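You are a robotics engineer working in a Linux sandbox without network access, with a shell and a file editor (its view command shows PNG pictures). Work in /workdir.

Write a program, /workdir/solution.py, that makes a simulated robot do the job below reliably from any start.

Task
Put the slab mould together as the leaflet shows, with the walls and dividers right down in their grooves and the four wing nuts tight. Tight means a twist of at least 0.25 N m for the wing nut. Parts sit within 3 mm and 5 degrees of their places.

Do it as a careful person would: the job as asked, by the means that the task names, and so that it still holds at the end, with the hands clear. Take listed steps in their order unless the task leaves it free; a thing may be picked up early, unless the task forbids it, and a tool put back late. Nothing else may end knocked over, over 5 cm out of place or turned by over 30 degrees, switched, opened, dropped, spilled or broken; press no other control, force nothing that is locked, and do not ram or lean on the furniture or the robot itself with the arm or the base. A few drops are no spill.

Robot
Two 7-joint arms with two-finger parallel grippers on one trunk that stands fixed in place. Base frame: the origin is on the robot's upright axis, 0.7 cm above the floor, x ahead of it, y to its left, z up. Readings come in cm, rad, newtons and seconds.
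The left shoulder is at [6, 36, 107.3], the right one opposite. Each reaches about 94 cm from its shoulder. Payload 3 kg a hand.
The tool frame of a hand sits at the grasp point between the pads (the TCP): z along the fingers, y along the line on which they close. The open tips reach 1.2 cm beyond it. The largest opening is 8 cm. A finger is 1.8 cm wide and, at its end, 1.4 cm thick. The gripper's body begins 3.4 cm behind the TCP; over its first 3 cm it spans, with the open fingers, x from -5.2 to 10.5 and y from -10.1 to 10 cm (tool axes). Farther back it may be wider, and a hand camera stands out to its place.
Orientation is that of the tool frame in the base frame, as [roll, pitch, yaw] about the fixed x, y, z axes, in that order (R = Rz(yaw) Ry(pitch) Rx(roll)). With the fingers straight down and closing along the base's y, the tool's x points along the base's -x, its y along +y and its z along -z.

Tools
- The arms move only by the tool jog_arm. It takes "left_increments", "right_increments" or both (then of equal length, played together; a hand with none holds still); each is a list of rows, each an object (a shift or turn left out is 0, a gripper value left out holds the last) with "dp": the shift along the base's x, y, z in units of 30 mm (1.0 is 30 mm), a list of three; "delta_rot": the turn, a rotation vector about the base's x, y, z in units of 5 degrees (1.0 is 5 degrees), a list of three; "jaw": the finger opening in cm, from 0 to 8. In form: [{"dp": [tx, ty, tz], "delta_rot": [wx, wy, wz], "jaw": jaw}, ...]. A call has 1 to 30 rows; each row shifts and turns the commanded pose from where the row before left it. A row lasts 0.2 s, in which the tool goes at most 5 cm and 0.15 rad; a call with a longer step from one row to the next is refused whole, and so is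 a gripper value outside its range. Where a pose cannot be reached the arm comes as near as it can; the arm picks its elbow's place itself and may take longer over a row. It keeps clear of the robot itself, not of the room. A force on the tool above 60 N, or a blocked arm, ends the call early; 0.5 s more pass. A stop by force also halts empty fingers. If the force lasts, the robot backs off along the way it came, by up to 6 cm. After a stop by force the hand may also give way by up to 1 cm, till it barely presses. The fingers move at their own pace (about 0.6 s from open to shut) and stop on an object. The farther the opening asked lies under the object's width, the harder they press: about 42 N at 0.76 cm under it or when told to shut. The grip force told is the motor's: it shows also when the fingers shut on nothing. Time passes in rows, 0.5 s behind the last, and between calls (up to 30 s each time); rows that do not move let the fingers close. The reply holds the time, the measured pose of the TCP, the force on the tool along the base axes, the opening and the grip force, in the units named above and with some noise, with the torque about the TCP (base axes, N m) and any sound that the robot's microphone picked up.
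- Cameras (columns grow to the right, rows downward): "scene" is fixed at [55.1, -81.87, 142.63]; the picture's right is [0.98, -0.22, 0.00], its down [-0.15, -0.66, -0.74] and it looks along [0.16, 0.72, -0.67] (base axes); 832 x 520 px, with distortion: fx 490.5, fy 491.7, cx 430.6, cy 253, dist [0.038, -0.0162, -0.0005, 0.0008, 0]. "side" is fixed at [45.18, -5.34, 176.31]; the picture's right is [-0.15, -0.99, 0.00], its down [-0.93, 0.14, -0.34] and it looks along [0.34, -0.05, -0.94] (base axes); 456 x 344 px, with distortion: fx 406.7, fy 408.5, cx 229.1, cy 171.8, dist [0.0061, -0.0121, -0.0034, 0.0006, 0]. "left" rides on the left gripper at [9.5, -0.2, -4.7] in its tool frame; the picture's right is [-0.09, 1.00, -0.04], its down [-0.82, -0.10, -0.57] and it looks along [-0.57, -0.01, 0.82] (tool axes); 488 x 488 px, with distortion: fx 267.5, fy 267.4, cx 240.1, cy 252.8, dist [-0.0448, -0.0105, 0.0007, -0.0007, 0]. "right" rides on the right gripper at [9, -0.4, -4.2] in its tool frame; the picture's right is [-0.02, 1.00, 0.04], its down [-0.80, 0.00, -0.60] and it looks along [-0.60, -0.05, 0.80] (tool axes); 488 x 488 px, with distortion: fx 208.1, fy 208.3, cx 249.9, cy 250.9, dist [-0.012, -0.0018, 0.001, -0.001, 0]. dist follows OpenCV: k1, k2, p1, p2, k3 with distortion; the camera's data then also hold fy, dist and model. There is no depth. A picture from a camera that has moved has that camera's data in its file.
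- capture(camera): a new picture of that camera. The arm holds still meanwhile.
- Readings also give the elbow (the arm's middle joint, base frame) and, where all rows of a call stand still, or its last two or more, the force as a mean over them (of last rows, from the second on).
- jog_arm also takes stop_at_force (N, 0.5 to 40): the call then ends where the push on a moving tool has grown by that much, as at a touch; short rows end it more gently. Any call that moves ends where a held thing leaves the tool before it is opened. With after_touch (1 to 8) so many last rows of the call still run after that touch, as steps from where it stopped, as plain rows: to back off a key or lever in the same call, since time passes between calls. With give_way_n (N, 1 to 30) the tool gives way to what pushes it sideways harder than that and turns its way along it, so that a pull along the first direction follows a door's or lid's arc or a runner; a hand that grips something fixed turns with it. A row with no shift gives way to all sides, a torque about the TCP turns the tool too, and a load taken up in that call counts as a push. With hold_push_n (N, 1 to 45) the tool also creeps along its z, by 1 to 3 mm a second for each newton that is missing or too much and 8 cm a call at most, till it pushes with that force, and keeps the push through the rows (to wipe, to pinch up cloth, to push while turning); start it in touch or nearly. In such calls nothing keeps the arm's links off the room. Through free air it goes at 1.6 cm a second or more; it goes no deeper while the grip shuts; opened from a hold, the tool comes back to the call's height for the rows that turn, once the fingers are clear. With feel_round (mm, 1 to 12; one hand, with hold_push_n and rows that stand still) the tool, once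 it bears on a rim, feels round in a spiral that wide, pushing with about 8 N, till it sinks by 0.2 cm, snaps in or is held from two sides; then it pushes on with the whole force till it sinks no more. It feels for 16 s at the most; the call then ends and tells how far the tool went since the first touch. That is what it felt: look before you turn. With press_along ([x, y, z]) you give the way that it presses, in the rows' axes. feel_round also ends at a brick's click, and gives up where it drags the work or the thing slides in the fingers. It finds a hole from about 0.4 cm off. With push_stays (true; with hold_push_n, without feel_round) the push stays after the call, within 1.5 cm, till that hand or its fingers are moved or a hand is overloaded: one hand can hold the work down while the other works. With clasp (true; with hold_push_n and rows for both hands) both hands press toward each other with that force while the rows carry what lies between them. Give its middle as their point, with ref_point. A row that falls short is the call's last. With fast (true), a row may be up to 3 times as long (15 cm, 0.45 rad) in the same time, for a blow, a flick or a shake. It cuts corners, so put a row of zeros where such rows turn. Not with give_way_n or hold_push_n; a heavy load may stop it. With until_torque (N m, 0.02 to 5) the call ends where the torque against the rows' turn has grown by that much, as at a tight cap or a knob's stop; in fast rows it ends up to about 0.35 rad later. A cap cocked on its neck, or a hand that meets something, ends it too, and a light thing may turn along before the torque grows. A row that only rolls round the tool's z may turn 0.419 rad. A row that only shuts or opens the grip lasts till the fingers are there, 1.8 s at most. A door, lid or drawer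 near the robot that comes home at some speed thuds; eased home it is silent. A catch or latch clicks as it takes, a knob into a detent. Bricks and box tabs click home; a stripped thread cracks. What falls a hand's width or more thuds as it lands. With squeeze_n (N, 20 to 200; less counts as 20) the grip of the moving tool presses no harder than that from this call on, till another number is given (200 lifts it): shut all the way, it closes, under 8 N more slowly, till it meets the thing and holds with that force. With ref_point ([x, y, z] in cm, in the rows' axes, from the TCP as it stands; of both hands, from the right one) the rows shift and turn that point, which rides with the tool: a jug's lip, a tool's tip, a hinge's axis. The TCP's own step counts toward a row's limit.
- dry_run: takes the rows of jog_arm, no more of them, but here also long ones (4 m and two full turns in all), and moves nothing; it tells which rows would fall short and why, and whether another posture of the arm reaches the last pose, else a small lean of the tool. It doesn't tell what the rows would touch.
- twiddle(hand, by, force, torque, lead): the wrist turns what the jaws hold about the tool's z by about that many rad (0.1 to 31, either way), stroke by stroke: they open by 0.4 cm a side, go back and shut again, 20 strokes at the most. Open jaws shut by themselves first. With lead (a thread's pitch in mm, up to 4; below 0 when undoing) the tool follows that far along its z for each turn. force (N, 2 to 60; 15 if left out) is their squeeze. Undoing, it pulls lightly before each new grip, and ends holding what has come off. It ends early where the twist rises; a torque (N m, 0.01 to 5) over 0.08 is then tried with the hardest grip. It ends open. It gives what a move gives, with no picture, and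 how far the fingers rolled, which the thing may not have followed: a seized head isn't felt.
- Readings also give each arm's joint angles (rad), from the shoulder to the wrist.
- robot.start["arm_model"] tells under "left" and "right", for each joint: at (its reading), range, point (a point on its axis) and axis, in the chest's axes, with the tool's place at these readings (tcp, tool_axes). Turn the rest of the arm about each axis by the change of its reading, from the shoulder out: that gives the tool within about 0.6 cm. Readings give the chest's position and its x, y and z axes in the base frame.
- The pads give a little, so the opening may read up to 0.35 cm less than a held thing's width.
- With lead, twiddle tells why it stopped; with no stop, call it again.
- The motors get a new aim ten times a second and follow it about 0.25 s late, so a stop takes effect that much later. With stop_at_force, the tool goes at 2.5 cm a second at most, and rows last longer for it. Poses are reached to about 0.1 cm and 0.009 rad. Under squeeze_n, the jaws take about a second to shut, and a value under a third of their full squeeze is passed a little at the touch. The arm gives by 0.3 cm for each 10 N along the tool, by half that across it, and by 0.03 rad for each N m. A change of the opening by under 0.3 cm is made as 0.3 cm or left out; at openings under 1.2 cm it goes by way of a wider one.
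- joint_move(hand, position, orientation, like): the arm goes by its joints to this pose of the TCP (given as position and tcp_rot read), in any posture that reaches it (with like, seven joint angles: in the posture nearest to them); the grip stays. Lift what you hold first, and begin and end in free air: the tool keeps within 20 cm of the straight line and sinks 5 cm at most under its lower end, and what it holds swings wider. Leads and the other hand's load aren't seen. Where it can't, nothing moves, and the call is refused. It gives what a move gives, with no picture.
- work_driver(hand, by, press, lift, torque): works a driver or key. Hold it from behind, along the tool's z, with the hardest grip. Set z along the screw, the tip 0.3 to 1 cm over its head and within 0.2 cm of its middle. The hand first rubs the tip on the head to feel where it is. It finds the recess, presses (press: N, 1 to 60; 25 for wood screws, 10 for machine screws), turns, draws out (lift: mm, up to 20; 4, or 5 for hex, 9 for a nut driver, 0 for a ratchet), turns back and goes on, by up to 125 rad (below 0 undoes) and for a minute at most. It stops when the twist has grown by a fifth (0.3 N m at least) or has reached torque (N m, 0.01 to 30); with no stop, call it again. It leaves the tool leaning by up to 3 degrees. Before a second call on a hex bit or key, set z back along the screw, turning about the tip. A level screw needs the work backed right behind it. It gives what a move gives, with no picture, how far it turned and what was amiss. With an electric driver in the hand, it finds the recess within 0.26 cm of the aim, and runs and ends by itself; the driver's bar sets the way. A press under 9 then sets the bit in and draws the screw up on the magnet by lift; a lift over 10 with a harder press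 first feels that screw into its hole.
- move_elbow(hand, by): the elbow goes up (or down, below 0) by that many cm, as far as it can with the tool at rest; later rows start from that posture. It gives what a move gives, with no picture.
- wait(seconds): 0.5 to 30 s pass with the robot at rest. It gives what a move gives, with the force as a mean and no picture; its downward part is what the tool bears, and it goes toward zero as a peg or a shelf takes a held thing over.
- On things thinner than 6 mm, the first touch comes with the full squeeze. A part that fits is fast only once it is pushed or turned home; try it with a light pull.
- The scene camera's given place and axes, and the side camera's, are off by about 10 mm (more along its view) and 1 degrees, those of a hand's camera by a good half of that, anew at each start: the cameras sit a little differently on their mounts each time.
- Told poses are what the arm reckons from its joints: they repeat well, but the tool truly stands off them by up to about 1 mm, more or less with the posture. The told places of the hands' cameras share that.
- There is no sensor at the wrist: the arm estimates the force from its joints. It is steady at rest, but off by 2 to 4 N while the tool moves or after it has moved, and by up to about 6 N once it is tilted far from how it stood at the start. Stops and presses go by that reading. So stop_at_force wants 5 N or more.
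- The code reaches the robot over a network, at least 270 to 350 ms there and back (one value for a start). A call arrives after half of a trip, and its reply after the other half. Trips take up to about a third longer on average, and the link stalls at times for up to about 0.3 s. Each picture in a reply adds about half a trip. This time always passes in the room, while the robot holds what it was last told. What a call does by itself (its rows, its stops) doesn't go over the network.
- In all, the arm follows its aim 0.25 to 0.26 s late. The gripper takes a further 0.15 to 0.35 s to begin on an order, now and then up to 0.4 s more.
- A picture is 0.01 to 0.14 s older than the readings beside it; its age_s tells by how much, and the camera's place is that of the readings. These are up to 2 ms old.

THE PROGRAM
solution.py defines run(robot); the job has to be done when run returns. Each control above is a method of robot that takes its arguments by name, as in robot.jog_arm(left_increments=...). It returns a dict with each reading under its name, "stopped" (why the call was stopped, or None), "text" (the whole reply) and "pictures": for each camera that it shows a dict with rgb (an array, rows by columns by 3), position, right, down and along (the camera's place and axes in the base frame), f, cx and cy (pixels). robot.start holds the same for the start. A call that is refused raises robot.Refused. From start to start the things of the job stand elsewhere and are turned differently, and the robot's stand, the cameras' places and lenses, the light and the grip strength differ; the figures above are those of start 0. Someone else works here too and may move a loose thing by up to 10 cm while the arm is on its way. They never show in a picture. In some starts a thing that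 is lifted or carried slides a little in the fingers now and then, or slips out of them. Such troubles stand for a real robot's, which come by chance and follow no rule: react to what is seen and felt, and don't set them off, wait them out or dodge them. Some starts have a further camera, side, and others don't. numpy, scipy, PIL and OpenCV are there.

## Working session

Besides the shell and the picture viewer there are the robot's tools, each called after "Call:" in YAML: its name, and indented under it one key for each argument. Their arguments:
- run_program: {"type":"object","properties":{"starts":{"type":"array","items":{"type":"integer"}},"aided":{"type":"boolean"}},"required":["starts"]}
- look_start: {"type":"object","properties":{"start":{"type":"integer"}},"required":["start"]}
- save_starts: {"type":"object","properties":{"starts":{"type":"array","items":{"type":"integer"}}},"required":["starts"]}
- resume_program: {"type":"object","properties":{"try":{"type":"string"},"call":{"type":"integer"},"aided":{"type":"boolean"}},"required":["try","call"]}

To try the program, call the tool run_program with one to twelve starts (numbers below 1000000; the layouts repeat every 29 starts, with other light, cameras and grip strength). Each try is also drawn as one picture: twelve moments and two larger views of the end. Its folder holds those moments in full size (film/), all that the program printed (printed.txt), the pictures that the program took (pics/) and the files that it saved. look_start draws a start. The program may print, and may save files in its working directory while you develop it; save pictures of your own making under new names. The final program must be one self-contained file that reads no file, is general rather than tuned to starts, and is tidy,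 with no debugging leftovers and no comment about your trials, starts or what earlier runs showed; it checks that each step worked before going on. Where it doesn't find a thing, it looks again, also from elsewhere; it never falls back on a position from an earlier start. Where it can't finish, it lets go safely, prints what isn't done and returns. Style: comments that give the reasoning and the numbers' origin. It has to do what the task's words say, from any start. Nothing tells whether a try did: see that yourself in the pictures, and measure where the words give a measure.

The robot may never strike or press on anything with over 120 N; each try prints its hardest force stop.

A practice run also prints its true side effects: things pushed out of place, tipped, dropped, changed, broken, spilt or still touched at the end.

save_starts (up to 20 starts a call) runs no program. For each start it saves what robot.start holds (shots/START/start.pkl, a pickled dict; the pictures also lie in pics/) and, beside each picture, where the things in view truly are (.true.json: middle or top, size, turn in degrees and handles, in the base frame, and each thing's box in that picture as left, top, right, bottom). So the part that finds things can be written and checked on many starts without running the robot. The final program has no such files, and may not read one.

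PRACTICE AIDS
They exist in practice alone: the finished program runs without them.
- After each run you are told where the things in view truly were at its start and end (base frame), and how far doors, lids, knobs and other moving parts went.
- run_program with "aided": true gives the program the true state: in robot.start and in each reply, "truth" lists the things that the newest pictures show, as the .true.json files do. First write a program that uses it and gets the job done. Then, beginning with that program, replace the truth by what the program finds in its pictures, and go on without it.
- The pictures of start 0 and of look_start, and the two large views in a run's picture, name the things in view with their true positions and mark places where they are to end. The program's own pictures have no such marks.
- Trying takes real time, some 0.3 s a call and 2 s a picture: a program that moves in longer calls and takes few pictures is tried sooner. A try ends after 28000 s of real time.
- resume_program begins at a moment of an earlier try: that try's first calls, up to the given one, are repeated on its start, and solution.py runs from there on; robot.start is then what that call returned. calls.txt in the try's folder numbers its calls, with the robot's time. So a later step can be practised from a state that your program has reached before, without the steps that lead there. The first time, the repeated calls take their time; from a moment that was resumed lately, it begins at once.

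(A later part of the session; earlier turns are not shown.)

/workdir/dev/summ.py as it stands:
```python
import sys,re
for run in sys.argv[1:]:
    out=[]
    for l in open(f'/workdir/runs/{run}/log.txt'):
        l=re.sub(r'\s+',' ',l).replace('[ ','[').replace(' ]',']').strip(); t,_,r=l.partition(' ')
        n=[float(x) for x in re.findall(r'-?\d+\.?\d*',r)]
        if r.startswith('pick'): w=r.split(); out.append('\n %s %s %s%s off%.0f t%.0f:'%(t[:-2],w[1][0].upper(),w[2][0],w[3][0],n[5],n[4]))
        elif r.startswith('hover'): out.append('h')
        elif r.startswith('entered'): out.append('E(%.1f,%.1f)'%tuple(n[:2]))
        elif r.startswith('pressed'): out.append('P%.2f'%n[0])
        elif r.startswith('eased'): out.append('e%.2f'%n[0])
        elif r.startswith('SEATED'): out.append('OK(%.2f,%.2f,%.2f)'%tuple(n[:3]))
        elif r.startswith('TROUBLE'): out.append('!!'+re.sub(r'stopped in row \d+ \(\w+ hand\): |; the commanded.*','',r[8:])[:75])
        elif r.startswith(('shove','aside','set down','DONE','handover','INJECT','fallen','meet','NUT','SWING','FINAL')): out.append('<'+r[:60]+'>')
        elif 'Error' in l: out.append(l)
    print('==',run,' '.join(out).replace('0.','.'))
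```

Call:
run_program:
  starts: [203,205,207,210,212,214,217,219,224,226,228,230]
  aided: true

```text
start 203: the program ran to its end; ended at 2250 s after 971 calls; force stops 0; side effects: none; picture: runs/032_start203/film.png
truly, at the start (base frame, cm): slab mould base middle [79.1, -11.7, 78.0], turned -95.0 degrees; long mould wall middle [77.3, 27.8, 76.9], turned 178.0 degrees; short mould wall middle [82.8, 17.2, 76.9], turned 178.0 degrees; long white divider middle [69.1, -29.8, 76.5], turned 174.0 degrees; short blue divider middle [68.3, -38.0, 76.5], turned 174.0 degrees; clamp bar middle [54.7, -27.5, 74.7], turned -95.0 degrees; long mould wall middle [77.1, 22.9, 76.9], turned 178.0 degrees; short mould wall middle [84.0, 12.2, 76.9], turned -2.0 degrees; long white divider middle [68.9, -32.6, 76.5], turned 173.0 degrees; short blue divider middle [67.9, -42.1, 76.5], turned 174.0 degrees; clamp bar middle [67.9, -49.0, 74.7], turned -180.0 degrees; wing nut middle [72.0, 19.4, 75.1], turned -122.0 degrees; wing nut middle [70.6, 11.0, 75.1], turned 134.0 degrees; wing nut middle [66.3, 19.0, 75.1], turned -111.0 degrees; wing nut middle [62.8, 9.3, 74.1], turned 156.0 degrees; divider board middle [68.2, -39.5, 74.4], turned -96.0 degrees
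truly, at the end (base frame, cm): slab mould base middle [62.4, -9.8, 78.0], turned -95.0 degrees; long mould wall middle [70.5, -10.5, 77.7], turned 85.0 degrees; short mould wall middle [63.3, 1.2, 77.7], turned 175.0 degrees; long white divider middle [65.0, -10.0, 78.0], turned -94.0 degrees; short blue divider middle [62.1, -13.3, 78.0], turned 175.0 degrees; clamp bar middle [63.3, 1.3, 81.1], turned -5.0 degrees; long mould wall middle [54.3, -9.2, 77.7], turned -95.0 degrees; short mould wall middle [61.6, -20.9, 77.7], turned -5.0 degrees; long white divider middle [59.9, -9.5, 78.0], turned -94.0 degrees; short blue divider middle [62.7, -6.2, 78.0], turned 175.0 degrees; clamp bar middle [61.5, -20.8, 81.1], turned 175.0 degrees; wing nut middle [73.4, 0.4, 82.8], turned 52.0 degrees; wing nut middle [51.4, -20.0, 82.8], turned -157.0 degrees; wing nut middle [53.2, 2.0, 82.8], turned 43.0 degrees; wing nut middle [71.5, -21.6, 82.8], turned 21.0 degrees; divider board middle [68.2, -39.5, 74.4], turned -96.0 degrees

start 205: the program ran to its end; ended at 2316 s after 986 calls; force stops 0; side effects: none; picture: runs/032_start205/film.png
truly, at the start (base frame, cm): slab mould base middle [74.9, -2.9, 79.5], turned -89.0 degrees; long mould wall middle [77.3, 34.9, 78.4], turned -178.0 degrees; short mould wall middle [83.5, 24.9, 78.4], turned -178.0 degrees; long white divider middle [76.6, -24.8, 78.1], turned -176.0 degrees; short blue divider middle [79.0, -30.6, 78.1], turned -5.0 degrees; clamp bar middle [76.1, -40.2, 76.3], turned 172.0 degrees; long mould wall middle [77.5, 30.0, 78.4], turned -178.0 degrees; short mould wall middle [83.7, 20.1, 78.4], turned 2.0 degrees; long white divider middle [77.8, -28.3, 78.1],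 turned 1.0 degrees; short blue divider middle [76.7, -36.3, 78.1], turned 172.0 degrees; clamp bar middle [76.4, -44.3, 76.3], turned 175.0 degrees; wing nut middle [72.9, 23.1, 76.7], turned 116.0 degrees; wing nut middle [73.6, 14.8, 75.6], turned 107.0 degrees; wing nut middle [65.4, 23.9, 76.7], turned -172.0 degrees; wing nut middle [66.8, 17.9, 76.7], turned -144.0 degrees; divider board middle [77.0, -33.8, 76.0], turned -98.0 degrees
truly, at the end (base frame, cm): slab mould base middle [66.6, -3.8, 79.5], turned -97.0 degrees; long mould wall middle [74.6, -4.8, 79.3], turned 83.0 degrees; short mould wall middle [68.0, 7.0, 79.3], turned 173.0 degrees; long white divider middle [69.2, -4.2, 79.5], turned -97.0 degrees; short blue divider middle [67.1, -0.3, 79.5], turned -7.0 degrees; clamp bar middle [65.2, -14.6, 82.6], turned 173.0 degrees; long mould wall middle [58.6, -2.8, 79.3], turned -97.0 degrees; short mould wall middle [65.3, -14.7, 79.3], turned -7.0 degrees; long white divider middle [64.2, -3.6, 79.5], turned 83.0 degrees; short blue divider middle [66.2, -7.3, 79.5], turned 173.0 degrees; clamp bar middle [68.0, 7.0, 82.6], turned 173.0 degrees; wing nut middle [55.3, -13.4, 84.3], turned 148.0 degrees; wing nut middle [75.2, -15.9, 84.3], turned -87.0 degrees; wing nut middle [77.9, 5.8, 84.3], turned 153.0 degrees; wing nut middle [58.1, 8.3, 84.2], turned -178.0 degrees; wall board middle [77.6, 27.2, 76.0], turned -88.0 degrees
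Trying again: the left hand did not arrive: stopped in row 2 (left hand): the held thing left the tool; the commanded pose is now the measured one

start 207: the program ran to its end; ended at 2951 s after 1232 calls; force stops 0; side effects: none; picture: runs/032_start207/film.png
truly, at the start (base frame, cm): slab mould base middle [80.3, 2.0, 79.4], turned 174.0 degrees; long mould wall middle [82.5, 40.3, 78.3], turned 170.0 degrees; short mould wall middle [86.4, 29.5, 78.3], turned 170.0 degrees; long white divider middle [73.1, -18.4, 78.0], turned 180.0 degrees; short blue divider middle [72.5, -27.6, 78.0], turned 179.0 degrees; clamp bar middle [73.4, -33.9, 76.3], turned -180.0 degrees; long mould wall middle [81.7, 35.6, 78.3], turned 170.0 degrees; short mould wall middle [85.6, 24.8, 78.3], turned -10.0 degrees; long white divider middle [71.0, -22.8, 78.0], turned -166.0 degrees; short blue divider middle [74.2, -29.2, 78.0], turned 179.0 degrees; clamp bar middle [73.0, -38.4, 76.3], turned 180.0 degrees; wing nut middle [73.7, 30.8, 76.6], turned 38.0 degrees; wing nut middle [71.2, 27.0, 76.3], turned -44.0 degrees; wing nut middle [65.0, 33.3, 75.6], turned 163.0 degrees; wing nut middle [66.4, 22.6, 75.6], turned -106.0 degrees; divider board middle [73.1, -27.9, 75.9], turned -90.0 degrees
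truly, at the end (base frame, cm): slab mould base middle [66.4, -2.2, 79.4], turned -176.0 degrees; long mould wall middle [67.0, -10.0, 79.1], turned 4.0 degrees; short mould wall middle [77.2, -1.4, 79.1], turned 94.0 degrees; long white divider middle [66.6, -4.6, 79.4], turned -176.0 degrees; short blue divider middle [63.1, -2.4, 79.4], turned -86.0 degrees; clamp bar middle [77.1, -1.4, 82.4], turned -86.0 degrees; long mould wall middle [65.9, 5.6, 79.2], turned -176.0 degrees; short mould wall middle [55.7, -2.9, 79.1], turned -86.0 degrees; long white divider middle [66.3, 0.3, 79.4], turned -176.0 degrees; short blue divider middle [69.9, -1.9, 79.4], turned -86.0 degrees; clamp bar middle [55.7, -2.9, 82.4], turned -86.0 degrees; wing nut middle [76.4, 8.4, 84.1], turned 11.0 degrees; wing nut middle [56.4, -12.7, 84.0], turned 87.0 degrees; wing nut middle [77.8, -11.2, 84.0], turned 45.0 degrees; wing nut middle [55.0, 6.9, 84.1], turned -4.0 degrees; divider board middle [73.1, -27.9, 75.9], turned -90.0 degrees
Trying again: the left hand did not arrive: stopped in row 2 (left hand): the held thing left the tool; the commanded pose is now the measured one
Trying again: the wing nut has moved
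Trying again: the left hand did not arrive: stopped in row 14 (left hand): the held thing left the tool; the commanded pose is now the measured one
Trying again: the left hand did not arrive: stopped in row 1 (left hand): the held thing left the tool; the commanded pose is now the measured one

start 210: the program ran to its end; ended at 2183 s after 945 calls; force stops 0; side effects: none; picture: runs/032_start210/film.png
truly, at the start (base frame, cm): slab mould base middle [80.9, -4.6, 79.0], turned 83.0 degrees; long mould wall middle [77.2, 32.0, 77.8], turned 173.0 degrees; short mould wall middle [82.0, 20.5, 77.8], turned 173.0 degrees; long white divider middle [71.7, -25.3, 77.5], turned 164.0 degrees; short blue divider middle [68.6, -33.1, 77.5], turned 164.0 degrees; clamp bar middle [67.5, -44.1, 75.6], turned 157.0 degrees; long mould wall middle [76.6, 26.9, 77.8], turned 173.0 degrees; short mould wall middle [81.4, 15.4, 77.8], turned -7.0 degrees; long white divider middle [70.3, -30.7, 77.5], turned 164.0 degrees; short blue divider middle [68.8, -37.4, 77.5], turned 158.0 degrees; clamp bar middle [61.1, -46.5, 75.6], turned 149.0 degrees; wing nut middle [70.3, 20.5, 76.0], turned -70.0 degrees; wing nut middle [67.2, 17.6, 76.0], turned -18.0 degrees; wing nut middle [61.1, 20.7, 75.7], turned -34.0 degrees; wing nut middle [62.1, 14.1, 74.9], turned -142.0 degrees; divider board middle [68.7, -36.4, 75.2], turned -106.0 degrees
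truly, at the end (base frame, cm): slab mould base middle [65.0, -2.9, 79.0], turned 83.0 degrees; long mould wall middle [73.5, -3.9, 78.7], turned 83.0 degrees; short mould wall middle [66.5, 8.7, 78.7], turned 173.0 degrees; long white divider middle [62.4, -2.5, 79.0], turned -97.0 degrees; short blue divider middle [64.7, -6.5, 79.0], turned 174.0 degrees; clamp bar middle [63.7, -14.4, 82.3], turned 173.0 degrees; long mould wall middle [56.5, -1.9, 78.7], turned -97.0 degrees; short mould wall middle [63.7, -14.4, 78.7], turned -7.0 degrees; long white divider middle [67.7, -3.2, 79.0], turned -97.0 degrees; short blue divider middle [65.5, 0.9, 79.0], turned 173.0 degrees; clamp bar middle [66.4, 8.7, 82.3], turned 173.0 degrees; wing nut middle [53.1, -13.1, 84.0], turned 113.0 degrees; wing nut middle [76.9, 7.4, 84.0], turned 153.0 degrees; wing nut middle [74.2, -15.6, 84.0], turned -81.0 degrees; wing nut middle [55.8, 9.9, 84.0], turned 68.0 degrees; divider board middle [68.7, -36.4, 75.2], turned -106.0 degrees

start 212: the program ran to its end; ended at 2593 s after 1083 calls; force stops 0; side effects: none; picture: runs/032_start212/film.png
truly, at the start (base frame, cm): slab mould base middle [77.8, 0.1, 79.5], turned -90.0 degrees; long mould wall middle [79.2, 39.7, 78.4], turned 179.0 degrees; short mould wall middle [86.2, 27.6, 78.4], turned -179.0 degrees; long white divider middle [70.6, -18.3, 78.1], turned 164.0 degrees; short blue divider middle [72.4, -27.2, 78.1], turned 174.0 degrees; clamp bar middle [72.8, -34.9, 76.4], turned 169.0 degrees; long mould wall middle [79.1, 34.9, 78.4], turned 179.0 degrees; short mould wall middle [84.6, 24.8, 78.4], turned -1.0 degrees; long white divider middle [72.9, -23.2, 78.1], turned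 174.0 degrees; short blue divider middle [70.7, -29.2, 78.1], turned 176.0 degrees; clamp bar middle [71.1, -39.1, 76.4], turned 174.0 degrees; wing nut middle [71.3, 28.9, 76.7], turned -141.0 degrees; wing nut middle [71.7, 21.2, 75.7], turned -83.0 degrees; wing nut middle [62.5, 33.1, 75.7], turned -9.0 degrees; wing nut middle [61.5, 23.3, 75.7], turned 157.0 degrees; divider board middle [72.3, -28.7, 76.0], turned -96.0 degrees
truly, at the end (base frame, cm): slab mould base middle [67.4, -0.7, 79.5], turned -94.0 degrees; long mould wall middle [75.2, -1.2, 79.3], turned 86.0 degrees; short mould wall middle [68.2, 10.0, 79.3], turned 176.0 degrees; long white divider middle [64.9, -0.4, 79.5], turned -94.0 degrees; short blue divider middle [67.6, 2.9, 79.5], turned 176.0 degrees; clamp bar middle [68.2, 10.0, 82.5], turned 176.0 degrees; long mould wall middle [59.5, -0.1, 79.3], turned -94.0 degrees; short mould wall middle [66.6, -11.4, 79.3], turned -4.0 degrees; long white divider middle [69.8, -0.8, 79.5], turned -94.0 degrees; short blue divider middle [67.1, -4.0, 79.5], turned 176.0 degrees; clamp bar middle [66.5, -11.3, 82.5], turned 176.0 degrees; wing nut middle [56.8, -10.6, 84.2], turned -139.0 degrees; wing nut middle [76.3, -12.1, 84.2], turned -145.0 degrees; wing nut middle [58.4, 10.8, 84.2], turned -134.0 degrees; wing nut middle [77.9, 9.3, 84.2], turned -69.0 degrees; divider board middle [72.3, -28.7, 76.0], turned -96.0 degrees

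start 214: the program ran to its end; ended at 2339 s after 959 calls; force stops 1, the hardest at 60 N; side effects: slab base on the floor; slab cross0 on the floor; slab bar0 on the floor; slab cross1 on the floor; slab bar1 on the floor; slab nut0 on the floor; picture: runs/032_start214/film.png
truly, at the start (base frame, cm): slab mould base middle [81.6, 3.6, 79.5], turned -86.0 degrees; long mould wall middle [75.4, 39.4, 78.4], turned -172.0 degrees; short mould wall middle [82.4, 30.4, 78.4], turned -172.0 degrees; long white divider middle [81.8, -19.0, 78.0], turned 169.0 degrees; short blue divider middle [82.6, -26.7, 78.0], turned 161.0 degrees; clamp bar middle [78.1, -36.8, 76.3], turned 167.0 degrees; long mould wall middle [76.1, 34.8, 78.4], turned -172.0 degrees; short mould wall middle [83.1, 25.8, 78.4], turned 8.0 degrees; long white divider middle [79.6, -23.3, 78.0], turned 161.0 degrees; short blue divider middle [79.6, -32.6, 78.0], turned 168.0 degrees; clamp bar middle [77.9, -40.4, 76.3], turned 168.0 degrees; wing nut middle [69.4, 30.8, 76.7], turned -27.0 degrees; wing nut middle [72.0, 25.6, 76.7], turned -96.0 degrees; wing nut middle [63.1, 25.7, 76.4], turned 161.0 degrees; wing nut middle [61.9, 21.5, 75.7], turned 173.0 degrees; divider board middle [80.1, -30.2, 76.0], turned -102.0 degrees
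truly, at the end (base frame, cm): slab mould base middle [50.8, 5.2, 6.6], turned 82.0 degrees; long mould wall middle [58.6, 4.1, 6.8], turned -98.0 degrees; short mould wall middle [49.3, -5.4, 6.8], turned 172.0 degrees; long white divider middle [53.2, 4.7, 6.5], turned 82.0 degrees; short blue divider middle [49.4, -53.4, 1.2], turned 87.0 degrees; clamp bar middle [52.3, 15.6, 3.6], turned 172.0 degrees; long mould wall middle [43.1, 6.3, 6.8], turned 82.0 degrees; short mould wall middle [52.4, 15.7, 6.8], turned -8.0 degrees; long white divider middle [48.4, 5.5, 6.5], turned 82.0 degrees; short blue divider middle [69.0, 3.6, 1.2], turned 147.0 degrees; clamp bar middle [49.3, -5.3, 3.6], turned 172.0 degrees; wing nut middle [58.9, -6.7, 2.0], turned -98.0 degrees; wing nut middle [39.7, -4.0, 2.0], turned -39.0 degrees; wing nut middle [61.9, 14.3, 2.0], turned -15.0 degrees; wall board middle [79.3, 32.4, 76.0], turned -77.0 degrees; divider board middle [78.3, -34.6, 76.0], turned -91.0 degrees
Trying again: the fingers met something above the clamp bar
Trying again: the fingers met something above the clamp bar
Trying again: the fingers missed the wing nut
Trying again: the fingers missed the nut's hub
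Trying again: the mould is not where it was
Trying again: the mould is not where it was
Trying again: the mould is not where it was
Trying again: the mould is not where it was
Trying again: the mould is not where it was
Not done: wing nut, 4 not known to be tight

start 217: the program ran to its end; ended at 2386 s after 1019 calls; force stops 0; side effects: none; picture: runs/032_start217/film.png
truly, at the start (base frame, cm): slab mould base middle [75.7, 5.1, 78.7], turned -79.0 degrees; long mould wall middle [74.4, 42.0, 77.6], turned -175.0 degrees; short mould wall middle [81.0, 32.3, 77.6], turned -175.0 degrees; long white divider middle [77.9, -17.3, 77.2], turned 177.0 degrees; short blue divider middle [76.1, -27.2, 77.2], turned -179.0 degrees; clamp bar middle [78.5, -33.2, 75.5], turned -4.0 degrees; long mould wall middle [74.8, 37.1, 77.6], turned -175.0 degrees; short mould wall middle [82.8, 27.6, 77.6], turned 5.0 degrees; long white divider middle [77.7, -21.4, 77.2], turned 177.0 degrees; short blue divider middle [77.4, -29.5, 77.2], turned 177.0 degrees; clamp bar middle [75.4, -38.0, 75.5], turned 180.0 degrees; wing nut middle [68.6, 32.2, 75.9], turned -44.0 degrees; wing nut middle [69.6, 23.2, 74.8], turned 154.0 degrees; wing nut middle [59.0, 32.3, 74.9], turned 106.0 degrees; wing nut middle [66.2, 25.8, 75.6], turned 90.0 degrees; wall board middle [75.0, 34.2, 75.1], turned -85.0 degrees
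truly, at the end (base frame, cm): slab mould base middle [66.0, 3.1, 78.7], turned -84.0 degrees; long mould wall middle [73.9, 3.8, 78.4], turned 96.0 degrees; short mould wall middle [64.9, 13.9, 78.4], turned -174.0 degrees; long white divider middle [63.5, 2.8, 78.7], turned -84.0 degrees; short blue divider middle [65.7, 6.5, 78.7], turned -174.0 degrees; clamp bar middle [64.9, 13.9, 81.8], turned 6.0 degrees; long mould wall middle [58.0, 2.3, 78.4], turned -84.0 degrees; short mould wall middle [67.1, -7.9, 78.4], turned 6.0 degrees; long white divider middle [68.5, 3.3, 78.7], turned -84.0 degrees; short blue divider middle [66.4, -0.4, 78.7], turned -174.0 degrees; clamp bar middle [67.1, -7.8, 81.8], turned -174.0 degrees; wing nut middle [57.1, -8.8, 83.4], turned -157.0 degrees; wing nut middle [77.0, -6.8, 83.4], turned -163.0 degrees; wing nut middle [54.9, 12.9, 83.4], turned 27.0 degrees; wing nut middle [74.8, 14.9, 83.4], turned 57.0 degrees; wall board middle [77.3, 35.2, 75.1], turned -86.0 degrees
Trying again: the fingers missed the wing nut

start 219: the program ran to its end; ended at 2368 s after 993 calls; force stops 0; side effects: none; picture: runs/032_start219/film.png
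truly, at the start (base frame, cm): slab mould base middle [73.0, -9.1, 77.7], turned 78.0 degrees; long mould wall middle [75.6, 28.8, 76.6], turned -172.0 degrees; short mould wall middle [82.8, 19.6, 76.6], turned -172.0 degrees; long white divider middle [71.8, -28.8, 76.2], turned 160.0 degrees; short blue divider middle [67.8, -38.4, 76.2], turned 160.0 degrees; clamp bar middle [66.0, -44.8, 74.5], turned -17.0 degrees; long mould wall middle [76.3, 24.0, 76.6], turned -172.0 degrees; short mould wall middle [83.4, 14.9, 76.6], turned 8.0 degrees; long white divider middle [70.2, -34.5, 76.2], turned -6.0 degrees; short blue divider middle [67.1, -40.6, 76.2], turned 156.0 degrees; clamp bar middle [64.5, -50.3, 74.5], turned 162.0 degrees; wing nut middle [70.1, 19.3, 74.9], turned -83.0 degrees; wing nut middle [67.7, 10.6, 74.6], turned 121.0 degrees; wing nut middle [67.3, 15.1, 74.9], turned 13.0 degrees; wing nut middle [60.0, 13.7, 73.8], turned 177.0 degrees; divider board middle [67.3, -39.9, 74.2], turned -110.0 degrees
truly, at the end (base frame, cm): slab mould base middle [63.1, -7.1, 77.7], turned 81.0 degrees; long mould wall middle [71.0, -8.4, 77.4], turned 81.0 degrees; short mould wall middle [64.8, 3.6, 77.4], turned 171.0 degrees; long white divider middle [60.7, -6.8, 77.7], turned -99.0 degrees; short blue divider middle [62.6, -10.6, 77.7], turned 171.0 degrees; clamp bar middle [64.8, 3.5, 80.8], turned -9.0 degrees; long mould wall middle [55.3, -6.0, 77.4], turned -99.0 degrees; short mould wall middle [61.5, -17.9, 77.4], turned -9.0 degrees; long white divider middle [65.6, -7.6, 77.7], turned 81.0 degrees; short blue divider middle [63.7, -3.7, 77.7], turned 171.0 degrees; clamp bar middle [61.5, -17.9, 80.8], turned 171.0 degrees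; wing nut middle [51.7, -16.4, 82.4], turned -90.0 degrees; wing nut middle [54.9, 5.1, 82.4], turned 106.0 degrees; wing nut middle [74.6, 2.1, 82.4], turned 77.0 degrees; wing nut middle [71.3, -19.3, 82.4], turned 50.0 degrees; divider board middle [67.3, -39.9, 74.2], turned -110.0 degrees

start 224: the program ran to its end; ended at 3028 s after 1294 calls; force stops 0; side effects: none; picture: runs/032_start224/film.png
truly, at the start (base frame, cm): slab mould base middle [79.6, -10.6, 79.1], turned -93.0 degrees; long mould wall middle [79.6, 28.4, 78.0], turned 174.0 degrees; short mould wall middle [84.2, 18.0, 78.0], turned 174.0 degrees; long white divider middle [76.2, -30.6, 77.7], turned 178.0 degrees; short blue divider middle [74.1, -39.8, 77.7], turned 178.0 degrees; clamp bar middle [72.1, -47.6, 76.0], turned -179.0 degrees; long mould wall middle [79.1, 23.8, 78.0], turned 174.0 degrees; short mould wall middle [83.7, 13.3, 78.0], turned -6.0 degrees; long white divider middle [75.7, -34.8, 77.7], turned 178.0 degrees; short blue divider middle [74.0, -43.8, 77.7], turned 178.0 degrees; clamp bar middle [73.8, -51.7, 76.0], turned 178.0 degrees; wing nut middle [69.6, 20.6, 76.1], turned 70.0 degrees; wing nut middle [71.1, 14.1, 76.3], turned -158.0 degrees; wing nut middle [65.2, 21.7, 76.1], turned -71.0 degrees; wing nut middle [64.0, 14.3, 76.1], turned 99.0 degrees; divider board middle [74.1, -41.4, 75.6], turned -92.0 degrees
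truly, at the end (base frame, cm): slab mould base middle [64.6, -6.4, 79.1], turned -90.0 degrees; long mould wall middle [56.8, -6.4, 78.8], turned -90.0 degrees; short mould wall middle [64.6, 4.3, 78.8], turned -180.0 degrees; long white divider middle [67.0, -6.3, 79.1], turned -90.0 degrees; short blue divider middle [64.5, -2.9, 79.1], turned -180.0 degrees; clamp bar middle [64.6, 4.2, 82.1], turned -180.0 degrees; long mould wall middle [72.4, -6.3, 78.8], turned 90.0 degrees; short mould wall middle [64.7, -17.0, 78.8], turned 0.0 degrees; long white divider middle [62.2, -6.4, 79.1], turned -90.0 degrees; short blue divider middle [64.6, -9.7, 79.1], turned -180.0 degrees; clamp bar middle [64.6, -17.0, 82.1], turned -180.0 degrees; wing nut middle [74.4, -16.9, 83.7], turned -148.0 degrees; wing nut middle [74.3, 4.3, 83.7], turned -78.0 degrees; wing nut middle [55.0, -17.0, 83.7], turned 120.0 degrees; wing nut middle [54.9, 4.2, 83.7], turned -139.0 degrees; divider board middle [74.1, -41.3, 75.6], turned -92.0 degrees
Trying again: the long wall does not go in
Trying again: the long wall does not go in
Trying again: the long wall does not go in
Trying again: the long wall does not go in
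Trying again: the fingers missed the wing nut

start 226: the program ran to its end; ended at 2060 s after 906 calls; force stops 0; side effects: none; picture: runs/032_start226/film.png
truly, at the start (base frame, cm): slab mould base middle [73.8, -3.0, 79.4], turned -87.0 degrees; long mould wall middle [74.4, 32.7, 78.3], turned -180.0 degrees; short mould wall middle [80.1, 22.7, 78.3], turned -180.0 degrees; long white divider middle [70.1, -24.1, 78.0], turned -25.0 degrees; short blue divider middle [66.3, -33.9, 78.0], turned 158.0 degrees; clamp bar middle [63.7, -39.5, 76.3], turned 163.0 degrees; long mould wall middle [75.6, 27.9, 78.3], turned 180.0 degrees; short mould wall middle [80.1, 18.0, 78.3], turned 0.0 degrees; long white divider middle [70.1, -29.6, 78.0], turned 165.0 degrees; short blue divider middle [66.6, -36.4, 78.0], turned 161.0 degrees; clamp bar middle [61.8, -42.9, 76.3], turned 162.0 degrees; wing nut middle [66.4, 22.6, 76.6], turned -15.0 degrees; wing nut middle [66.3, 15.8, 76.4], turned 28.0 degrees; wing nut middle [58.3, 26.4, 75.6], turned 85.0 degrees; wing nut middle [60.2, 22.2, 76.4], turned -56.0 degrees; wall board middle [74.4, 25.1, 75.9], turned -90.0 degrees
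truly, at the end (base frame, cm): slab mould base middle [66.0, -3.0, 79.4], turned -97.0 degrees; long mould wall middle [73.8, -4.0, 79.2], turned 83.0 degrees; short mould wall middle [67.4, 7.6, 79.2], turned 173.0 degrees; long white divider middle [63.6, -2.7, 79.4], turned 83.0 degrees; short blue divider middle [65.6, -6.4, 79.4], turned 173.0 degrees; clamp bar middle [64.8, -13.6, 82.4], turned 173.0 degrees; long mould wall middle [58.2, -2.1, 79.1], turned -97.0 degrees; short mould wall middle [64.8, -13.7, 79.2], turned -7.0 degrees; long white divider middle [68.5, -3.3, 79.4], turned -97.0 degrees; short blue divider middle [66.5, 0.4, 79.4], turned 173.0 degrees; clamp bar middle [67.3, 7.6, 82.4], turned 173.0 degrees; wing nut middle [55.0, -12.4, 84.0], turned -62.0 degrees; wing nut middle [77.0, 6.4, 84.0], turned 176.0 degrees; wing nut middle [57.6, 8.8, 84.0], turned 58.0 degrees; wing nut middle [74.4, -14.8, 84.0], turned -108.0 degrees; divider board middle [67.4, -34.0, 75.9], turned -110.0 degrees
Trying again: the fingers missed the wing nut

start 228: the program ran to its end; ended at 2079 s after 867 calls; force stops 0; side effects: none; picture: runs/032_start228/film.png
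truly, at the start (base frame, cm): slab mould base middle [81.5, 0.1, 78.0], turned 169.0 degrees; long mould wall middle [76.8, 34.7, 76.9], turned -172.0 degrees; short mould wall middle [82.3, 26.8, 76.9], turned 7.0 degrees; long white divider middle [79.3, -24.6, 76.5], turned -7.0 degrees; short blue divider middle [78.7, -31.3, 76.5], turned 176.0 degrees; clamp bar middle [75.5, -38.5, 74.7], turned 174.0 degrees; long mould wall middle [75.6, 31.6, 76.9], turned -173.0 degrees; short mould wall middle [82.9, 21.8, 76.9], turned 7.0 degrees; long white divider middle [78.1, -28.5, 76.5], turned 173.0 degrees; short blue divider middle [77.5, -33.7, 76.5], turned 180.0 degrees; clamp bar middle [77.8, -44.0, 74.7], turned 176.0 degrees; wing nut middle [68.1, 24.9, 75.1], turned -20.0 degrees; wing nut middle [70.3, 18.6, 75.1], turned 94.0 degrees; wing nut middle [62.9, 24.3, 74.8], turned -141.0 degrees; wing nut middle [65.0, 21.4, 74.8], turned 32.0 degrees; wall board middle [76.0, 28.6, 74.4], turned -83.0 degrees
truly, at the end (base frame, cm): slab mould base middle [65.2, -5.0, 77.9], turned 163.0 degrees; long mould wall middle [67.5, 2.9, 77.7], turned 163.0 degrees; short mould wall middle [76.1, -8.4, 77.8], turned 73.0 degrees; long white divider middle [65.9, -2.6, 77.9], turned -17.0 degrees; short blue divider middle [68.6, -6.1, 77.9], turned -107.0 degrees; clamp bar middle [54.2, -1.8, 80.9], turned -107.0 degrees; long mould wall middle [62.8, -13.0, 77.6], turned -17.0 degrees; short mould wall middle [54.2, -1.8, 77.5], turned -107.0 degrees; long white divider middle [64.4, -7.6, 77.9], turned 163.0 degrees; short blue divider middle [61.6, -4.0, 77.8], turned -107.0 degrees; clamp bar middle [76.0, -8.3, 81.3], turned -107.0 degrees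; wing nut middle [57.2, 8.2, 82.7], turned 175.0 degrees; wing nut middle [79.0, 1.7, 83.1], turned 52.0 degrees; wing nut middle [51.2, -11.7, 82.6], turned -167.0 degrees; wing nut middle [73.0, -18.3, 83.0], turned 168.0 degrees; wall board middle [75.8, 28.6, 74.4], turned -83.0 degrees

start 230: the program ran to its end; ended at 2561 s after 1063 calls; force stops 0; side effects: none; picture: runs/032_start230/film.png
truly, at the start (base frame, cm): slab mould base middle [82.3, -10.4, 78.8], turned 6.0 degrees; long mould wall middle [80.5, 28.6, 77.7], turned -169.0 degrees; short mould wall middle [88.0, 19.9, 77.7], turned -169.0 degrees; long white divider middle [82.6, -30.9, 77.4], turned -179.0 degrees; short blue divider middle [82.8, -38.9, 77.4], turned -179.0 degrees; clamp bar middle [82.9, -46.7, 75.7], turned -179.0 degrees; long mould wall middle [81.4, 23.9, 77.7], turned -169.0 degrees; short mould wall middle [89.0, 15.2, 77.7], turned 11.0 degrees; long white divider middle [83.5, -36.4, 77.4], turned -180.0 degrees; short blue divider middle [82.8, -42.9, 77.4], turned -179.0 degrees; clamp bar middle [83.0, -50.9, 75.7], turned -179.0 degrees; wing nut middle [77.1, 18.0, 75.8], turned 96.0 degrees; wing nut middle [78.4, 12.1, 75.8], turned -100.0 degrees; wing nut middle [69.7, 16.7, 76.1], turned -170.0 degrees; wing nut middle [69.4, 11.9, 75.8], turned 64.0 degrees; wall board middle [82.0, 21.1, 75.3], turned -79.0 degrees
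truly, at the end (base frame, cm): slab mould base middle [68.8, -6.3, 78.8], turned 15.0 degrees; long mould wall middle [70.9, -13.9, 78.6], turned 15.0 degrees; short mould wall middle [79.2, -3.5, 78.6], turned 105.0 degrees; long white divider middle [69.5, -8.7, 78.8], turned -165.0 degrees; short blue divider middle [72.2, -5.4, 78.8], turned -75.0 degrees; clamp bar middle [58.5, -9.1, 81.8], turned -75.0 degrees; long mould wall middle [66.8, 1.3, 78.6], turned -165.0 degrees; short mould wall middle [58.5, -9.1, 78.6], turned -75.0 degrees; long white divider middle [68.2, -3.9, 78.8], turned -165.0 degrees; short blue divider middle [65.6, -7.2, 78.8], turned -75.0 degrees; clamp bar middle [79.1, -3.5, 81.8], turned -75.0 degrees; wing nut middle [56.0, 0.4, 83.5], turned 99.0 degrees; wing nut middle [81.7, -13.0, 83.5], turned 44.0 degrees; wing nut middle [61.0, -18.5, 83.5], turned 59.0 degrees; wing nut middle [76.6, 5.9, 83.5], turned 112.0 degrees; wall board middle [82.0, 21.0, 75.3], turned -79.0 degrees
Trying again: the wing nut has moved
```

```bash
cd /workdir; ls runs | grep 032; cat lg.sh; wc -l src/*.py; python3 dev/summ.py 032_start214 | tail -50
```

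```text
032_start203
032_start205
032_start207
032_start210
032_start212
032_start214
032_start217
032_start219
032_start224
032_start226
032_start228
032_start230
#!/bin/bash
grep -v "  found\|^.\{6,7\} mould\|update\|part edges\|as much as was asked\| plans \|slab fit\| there " runs/$1/log.txt | sed 's/np.float64//g; s/  */ /g; s/\[ /[/g' | cut -c1-${2:-170}
   100 src/a_geom.py
   180 src/b1_shapes.py
   238 src/b2_view.py
   461 src/b3_search.py
   250 src/c_arm.py
   321 src/d_scene.py
   448 src/e_handling.py
   626 src/f_job.py
  2624 total
== 032_start214 
 254 L lw off0 t0: h h E(.6,.6) P-.05 OK(.03,.03,-.02) 
 325 L lw off1 t0: h h E(.6,.6) P-.05 OK(-.11,.02,-.04) 
 390 L sw off0 t0: h h E(.6,.6) P.06 OK(-.05,.01,.03) 
 452 L sw off-1 t0: h h E(.8,.8) P-.01 OK(.05,.01,-.01) 
 525 R wd off0 t0: h h E(.0,.1) E(-.0,.1) E(.0,.1) h h h h E(.6,.8) P.05 OK(-.01,-.03,.02) 
 636 R wd off5 t0: h h E(.8,.7) P.02 OK(.11,.06,-.02) 
 705 R bd off0 t0: h h E(.7,.7) P.14 OK(-.04,-.11,.18) 
 767 R bd off0 t0: h h E(.6,.7) P.14 OK(.01,-.02,.11) 
 849 R cb off1 t0: !!the fingers met something above the clamp bar 
 900 R cb off10 t10: !!the fingers met something above the clamp bar 
 953 R cb off10 t10: h h E(.7,.7) P-.05 OK(-.01,-.00,-.01) 
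 1045 R cb off0 t0: h h E(.7,.9) P-.06 OK(.01,-.05,.08) 
 1122 L wn off0 t0: 
 1258 L wn off0 t0: <aside wing nut to [66.9 27.9 76.96] [-.07 .42 .91] [66.6 > 
 1409 L wn off-0 t10: <set down [66.6 28.3 77.6] y120 tilt55 left -.05 [-2.7 .7 1> 
 1457 L wn off0 t0: <aside wing nut to [65.4 26.4 76.47] [-.3 .95 .] [65.3 26.> 
 1665 L wn off-0 t10: !!the fingers missed the wing nut <aside wing nut to [65.4 26.4 76.53] [-.34 .94 .] [65.7 26> 
 1713 L wn off-0 t0: <set down [65.8 26.4 77.8] y-89 tilt0 left -.07 [-1.6 1.4 1.> <aside wing nut to [75.9 27.9 76.99] [.02 .62 .79] [75.9 2> 
 1773 L wn off0 t26: <set down [75.9 28.8 77.5] y88 tilt51 left -.12 [-2.2 1.5 1.> 
 1826 L wn off0 t0: <set down [63.9 9.9 84.6] y4 tilt0 left .04 [-1.2 -.1 2.5]> 
 1874 R wn off0 t0: <NUT [-11. 1.] right 671 True> <NUT [11. -1.] left 687 True> !!the fingers missed the nut's hub !!the mould is not where it was !!the mould is not where it was !!the mould is not where it was !!the mould is not where it was !!the mould is not where it was if self.troubles>MAX_TROUBLES: raise KeyError('too many troubles') #D KeyError: 'too many troubles'
```

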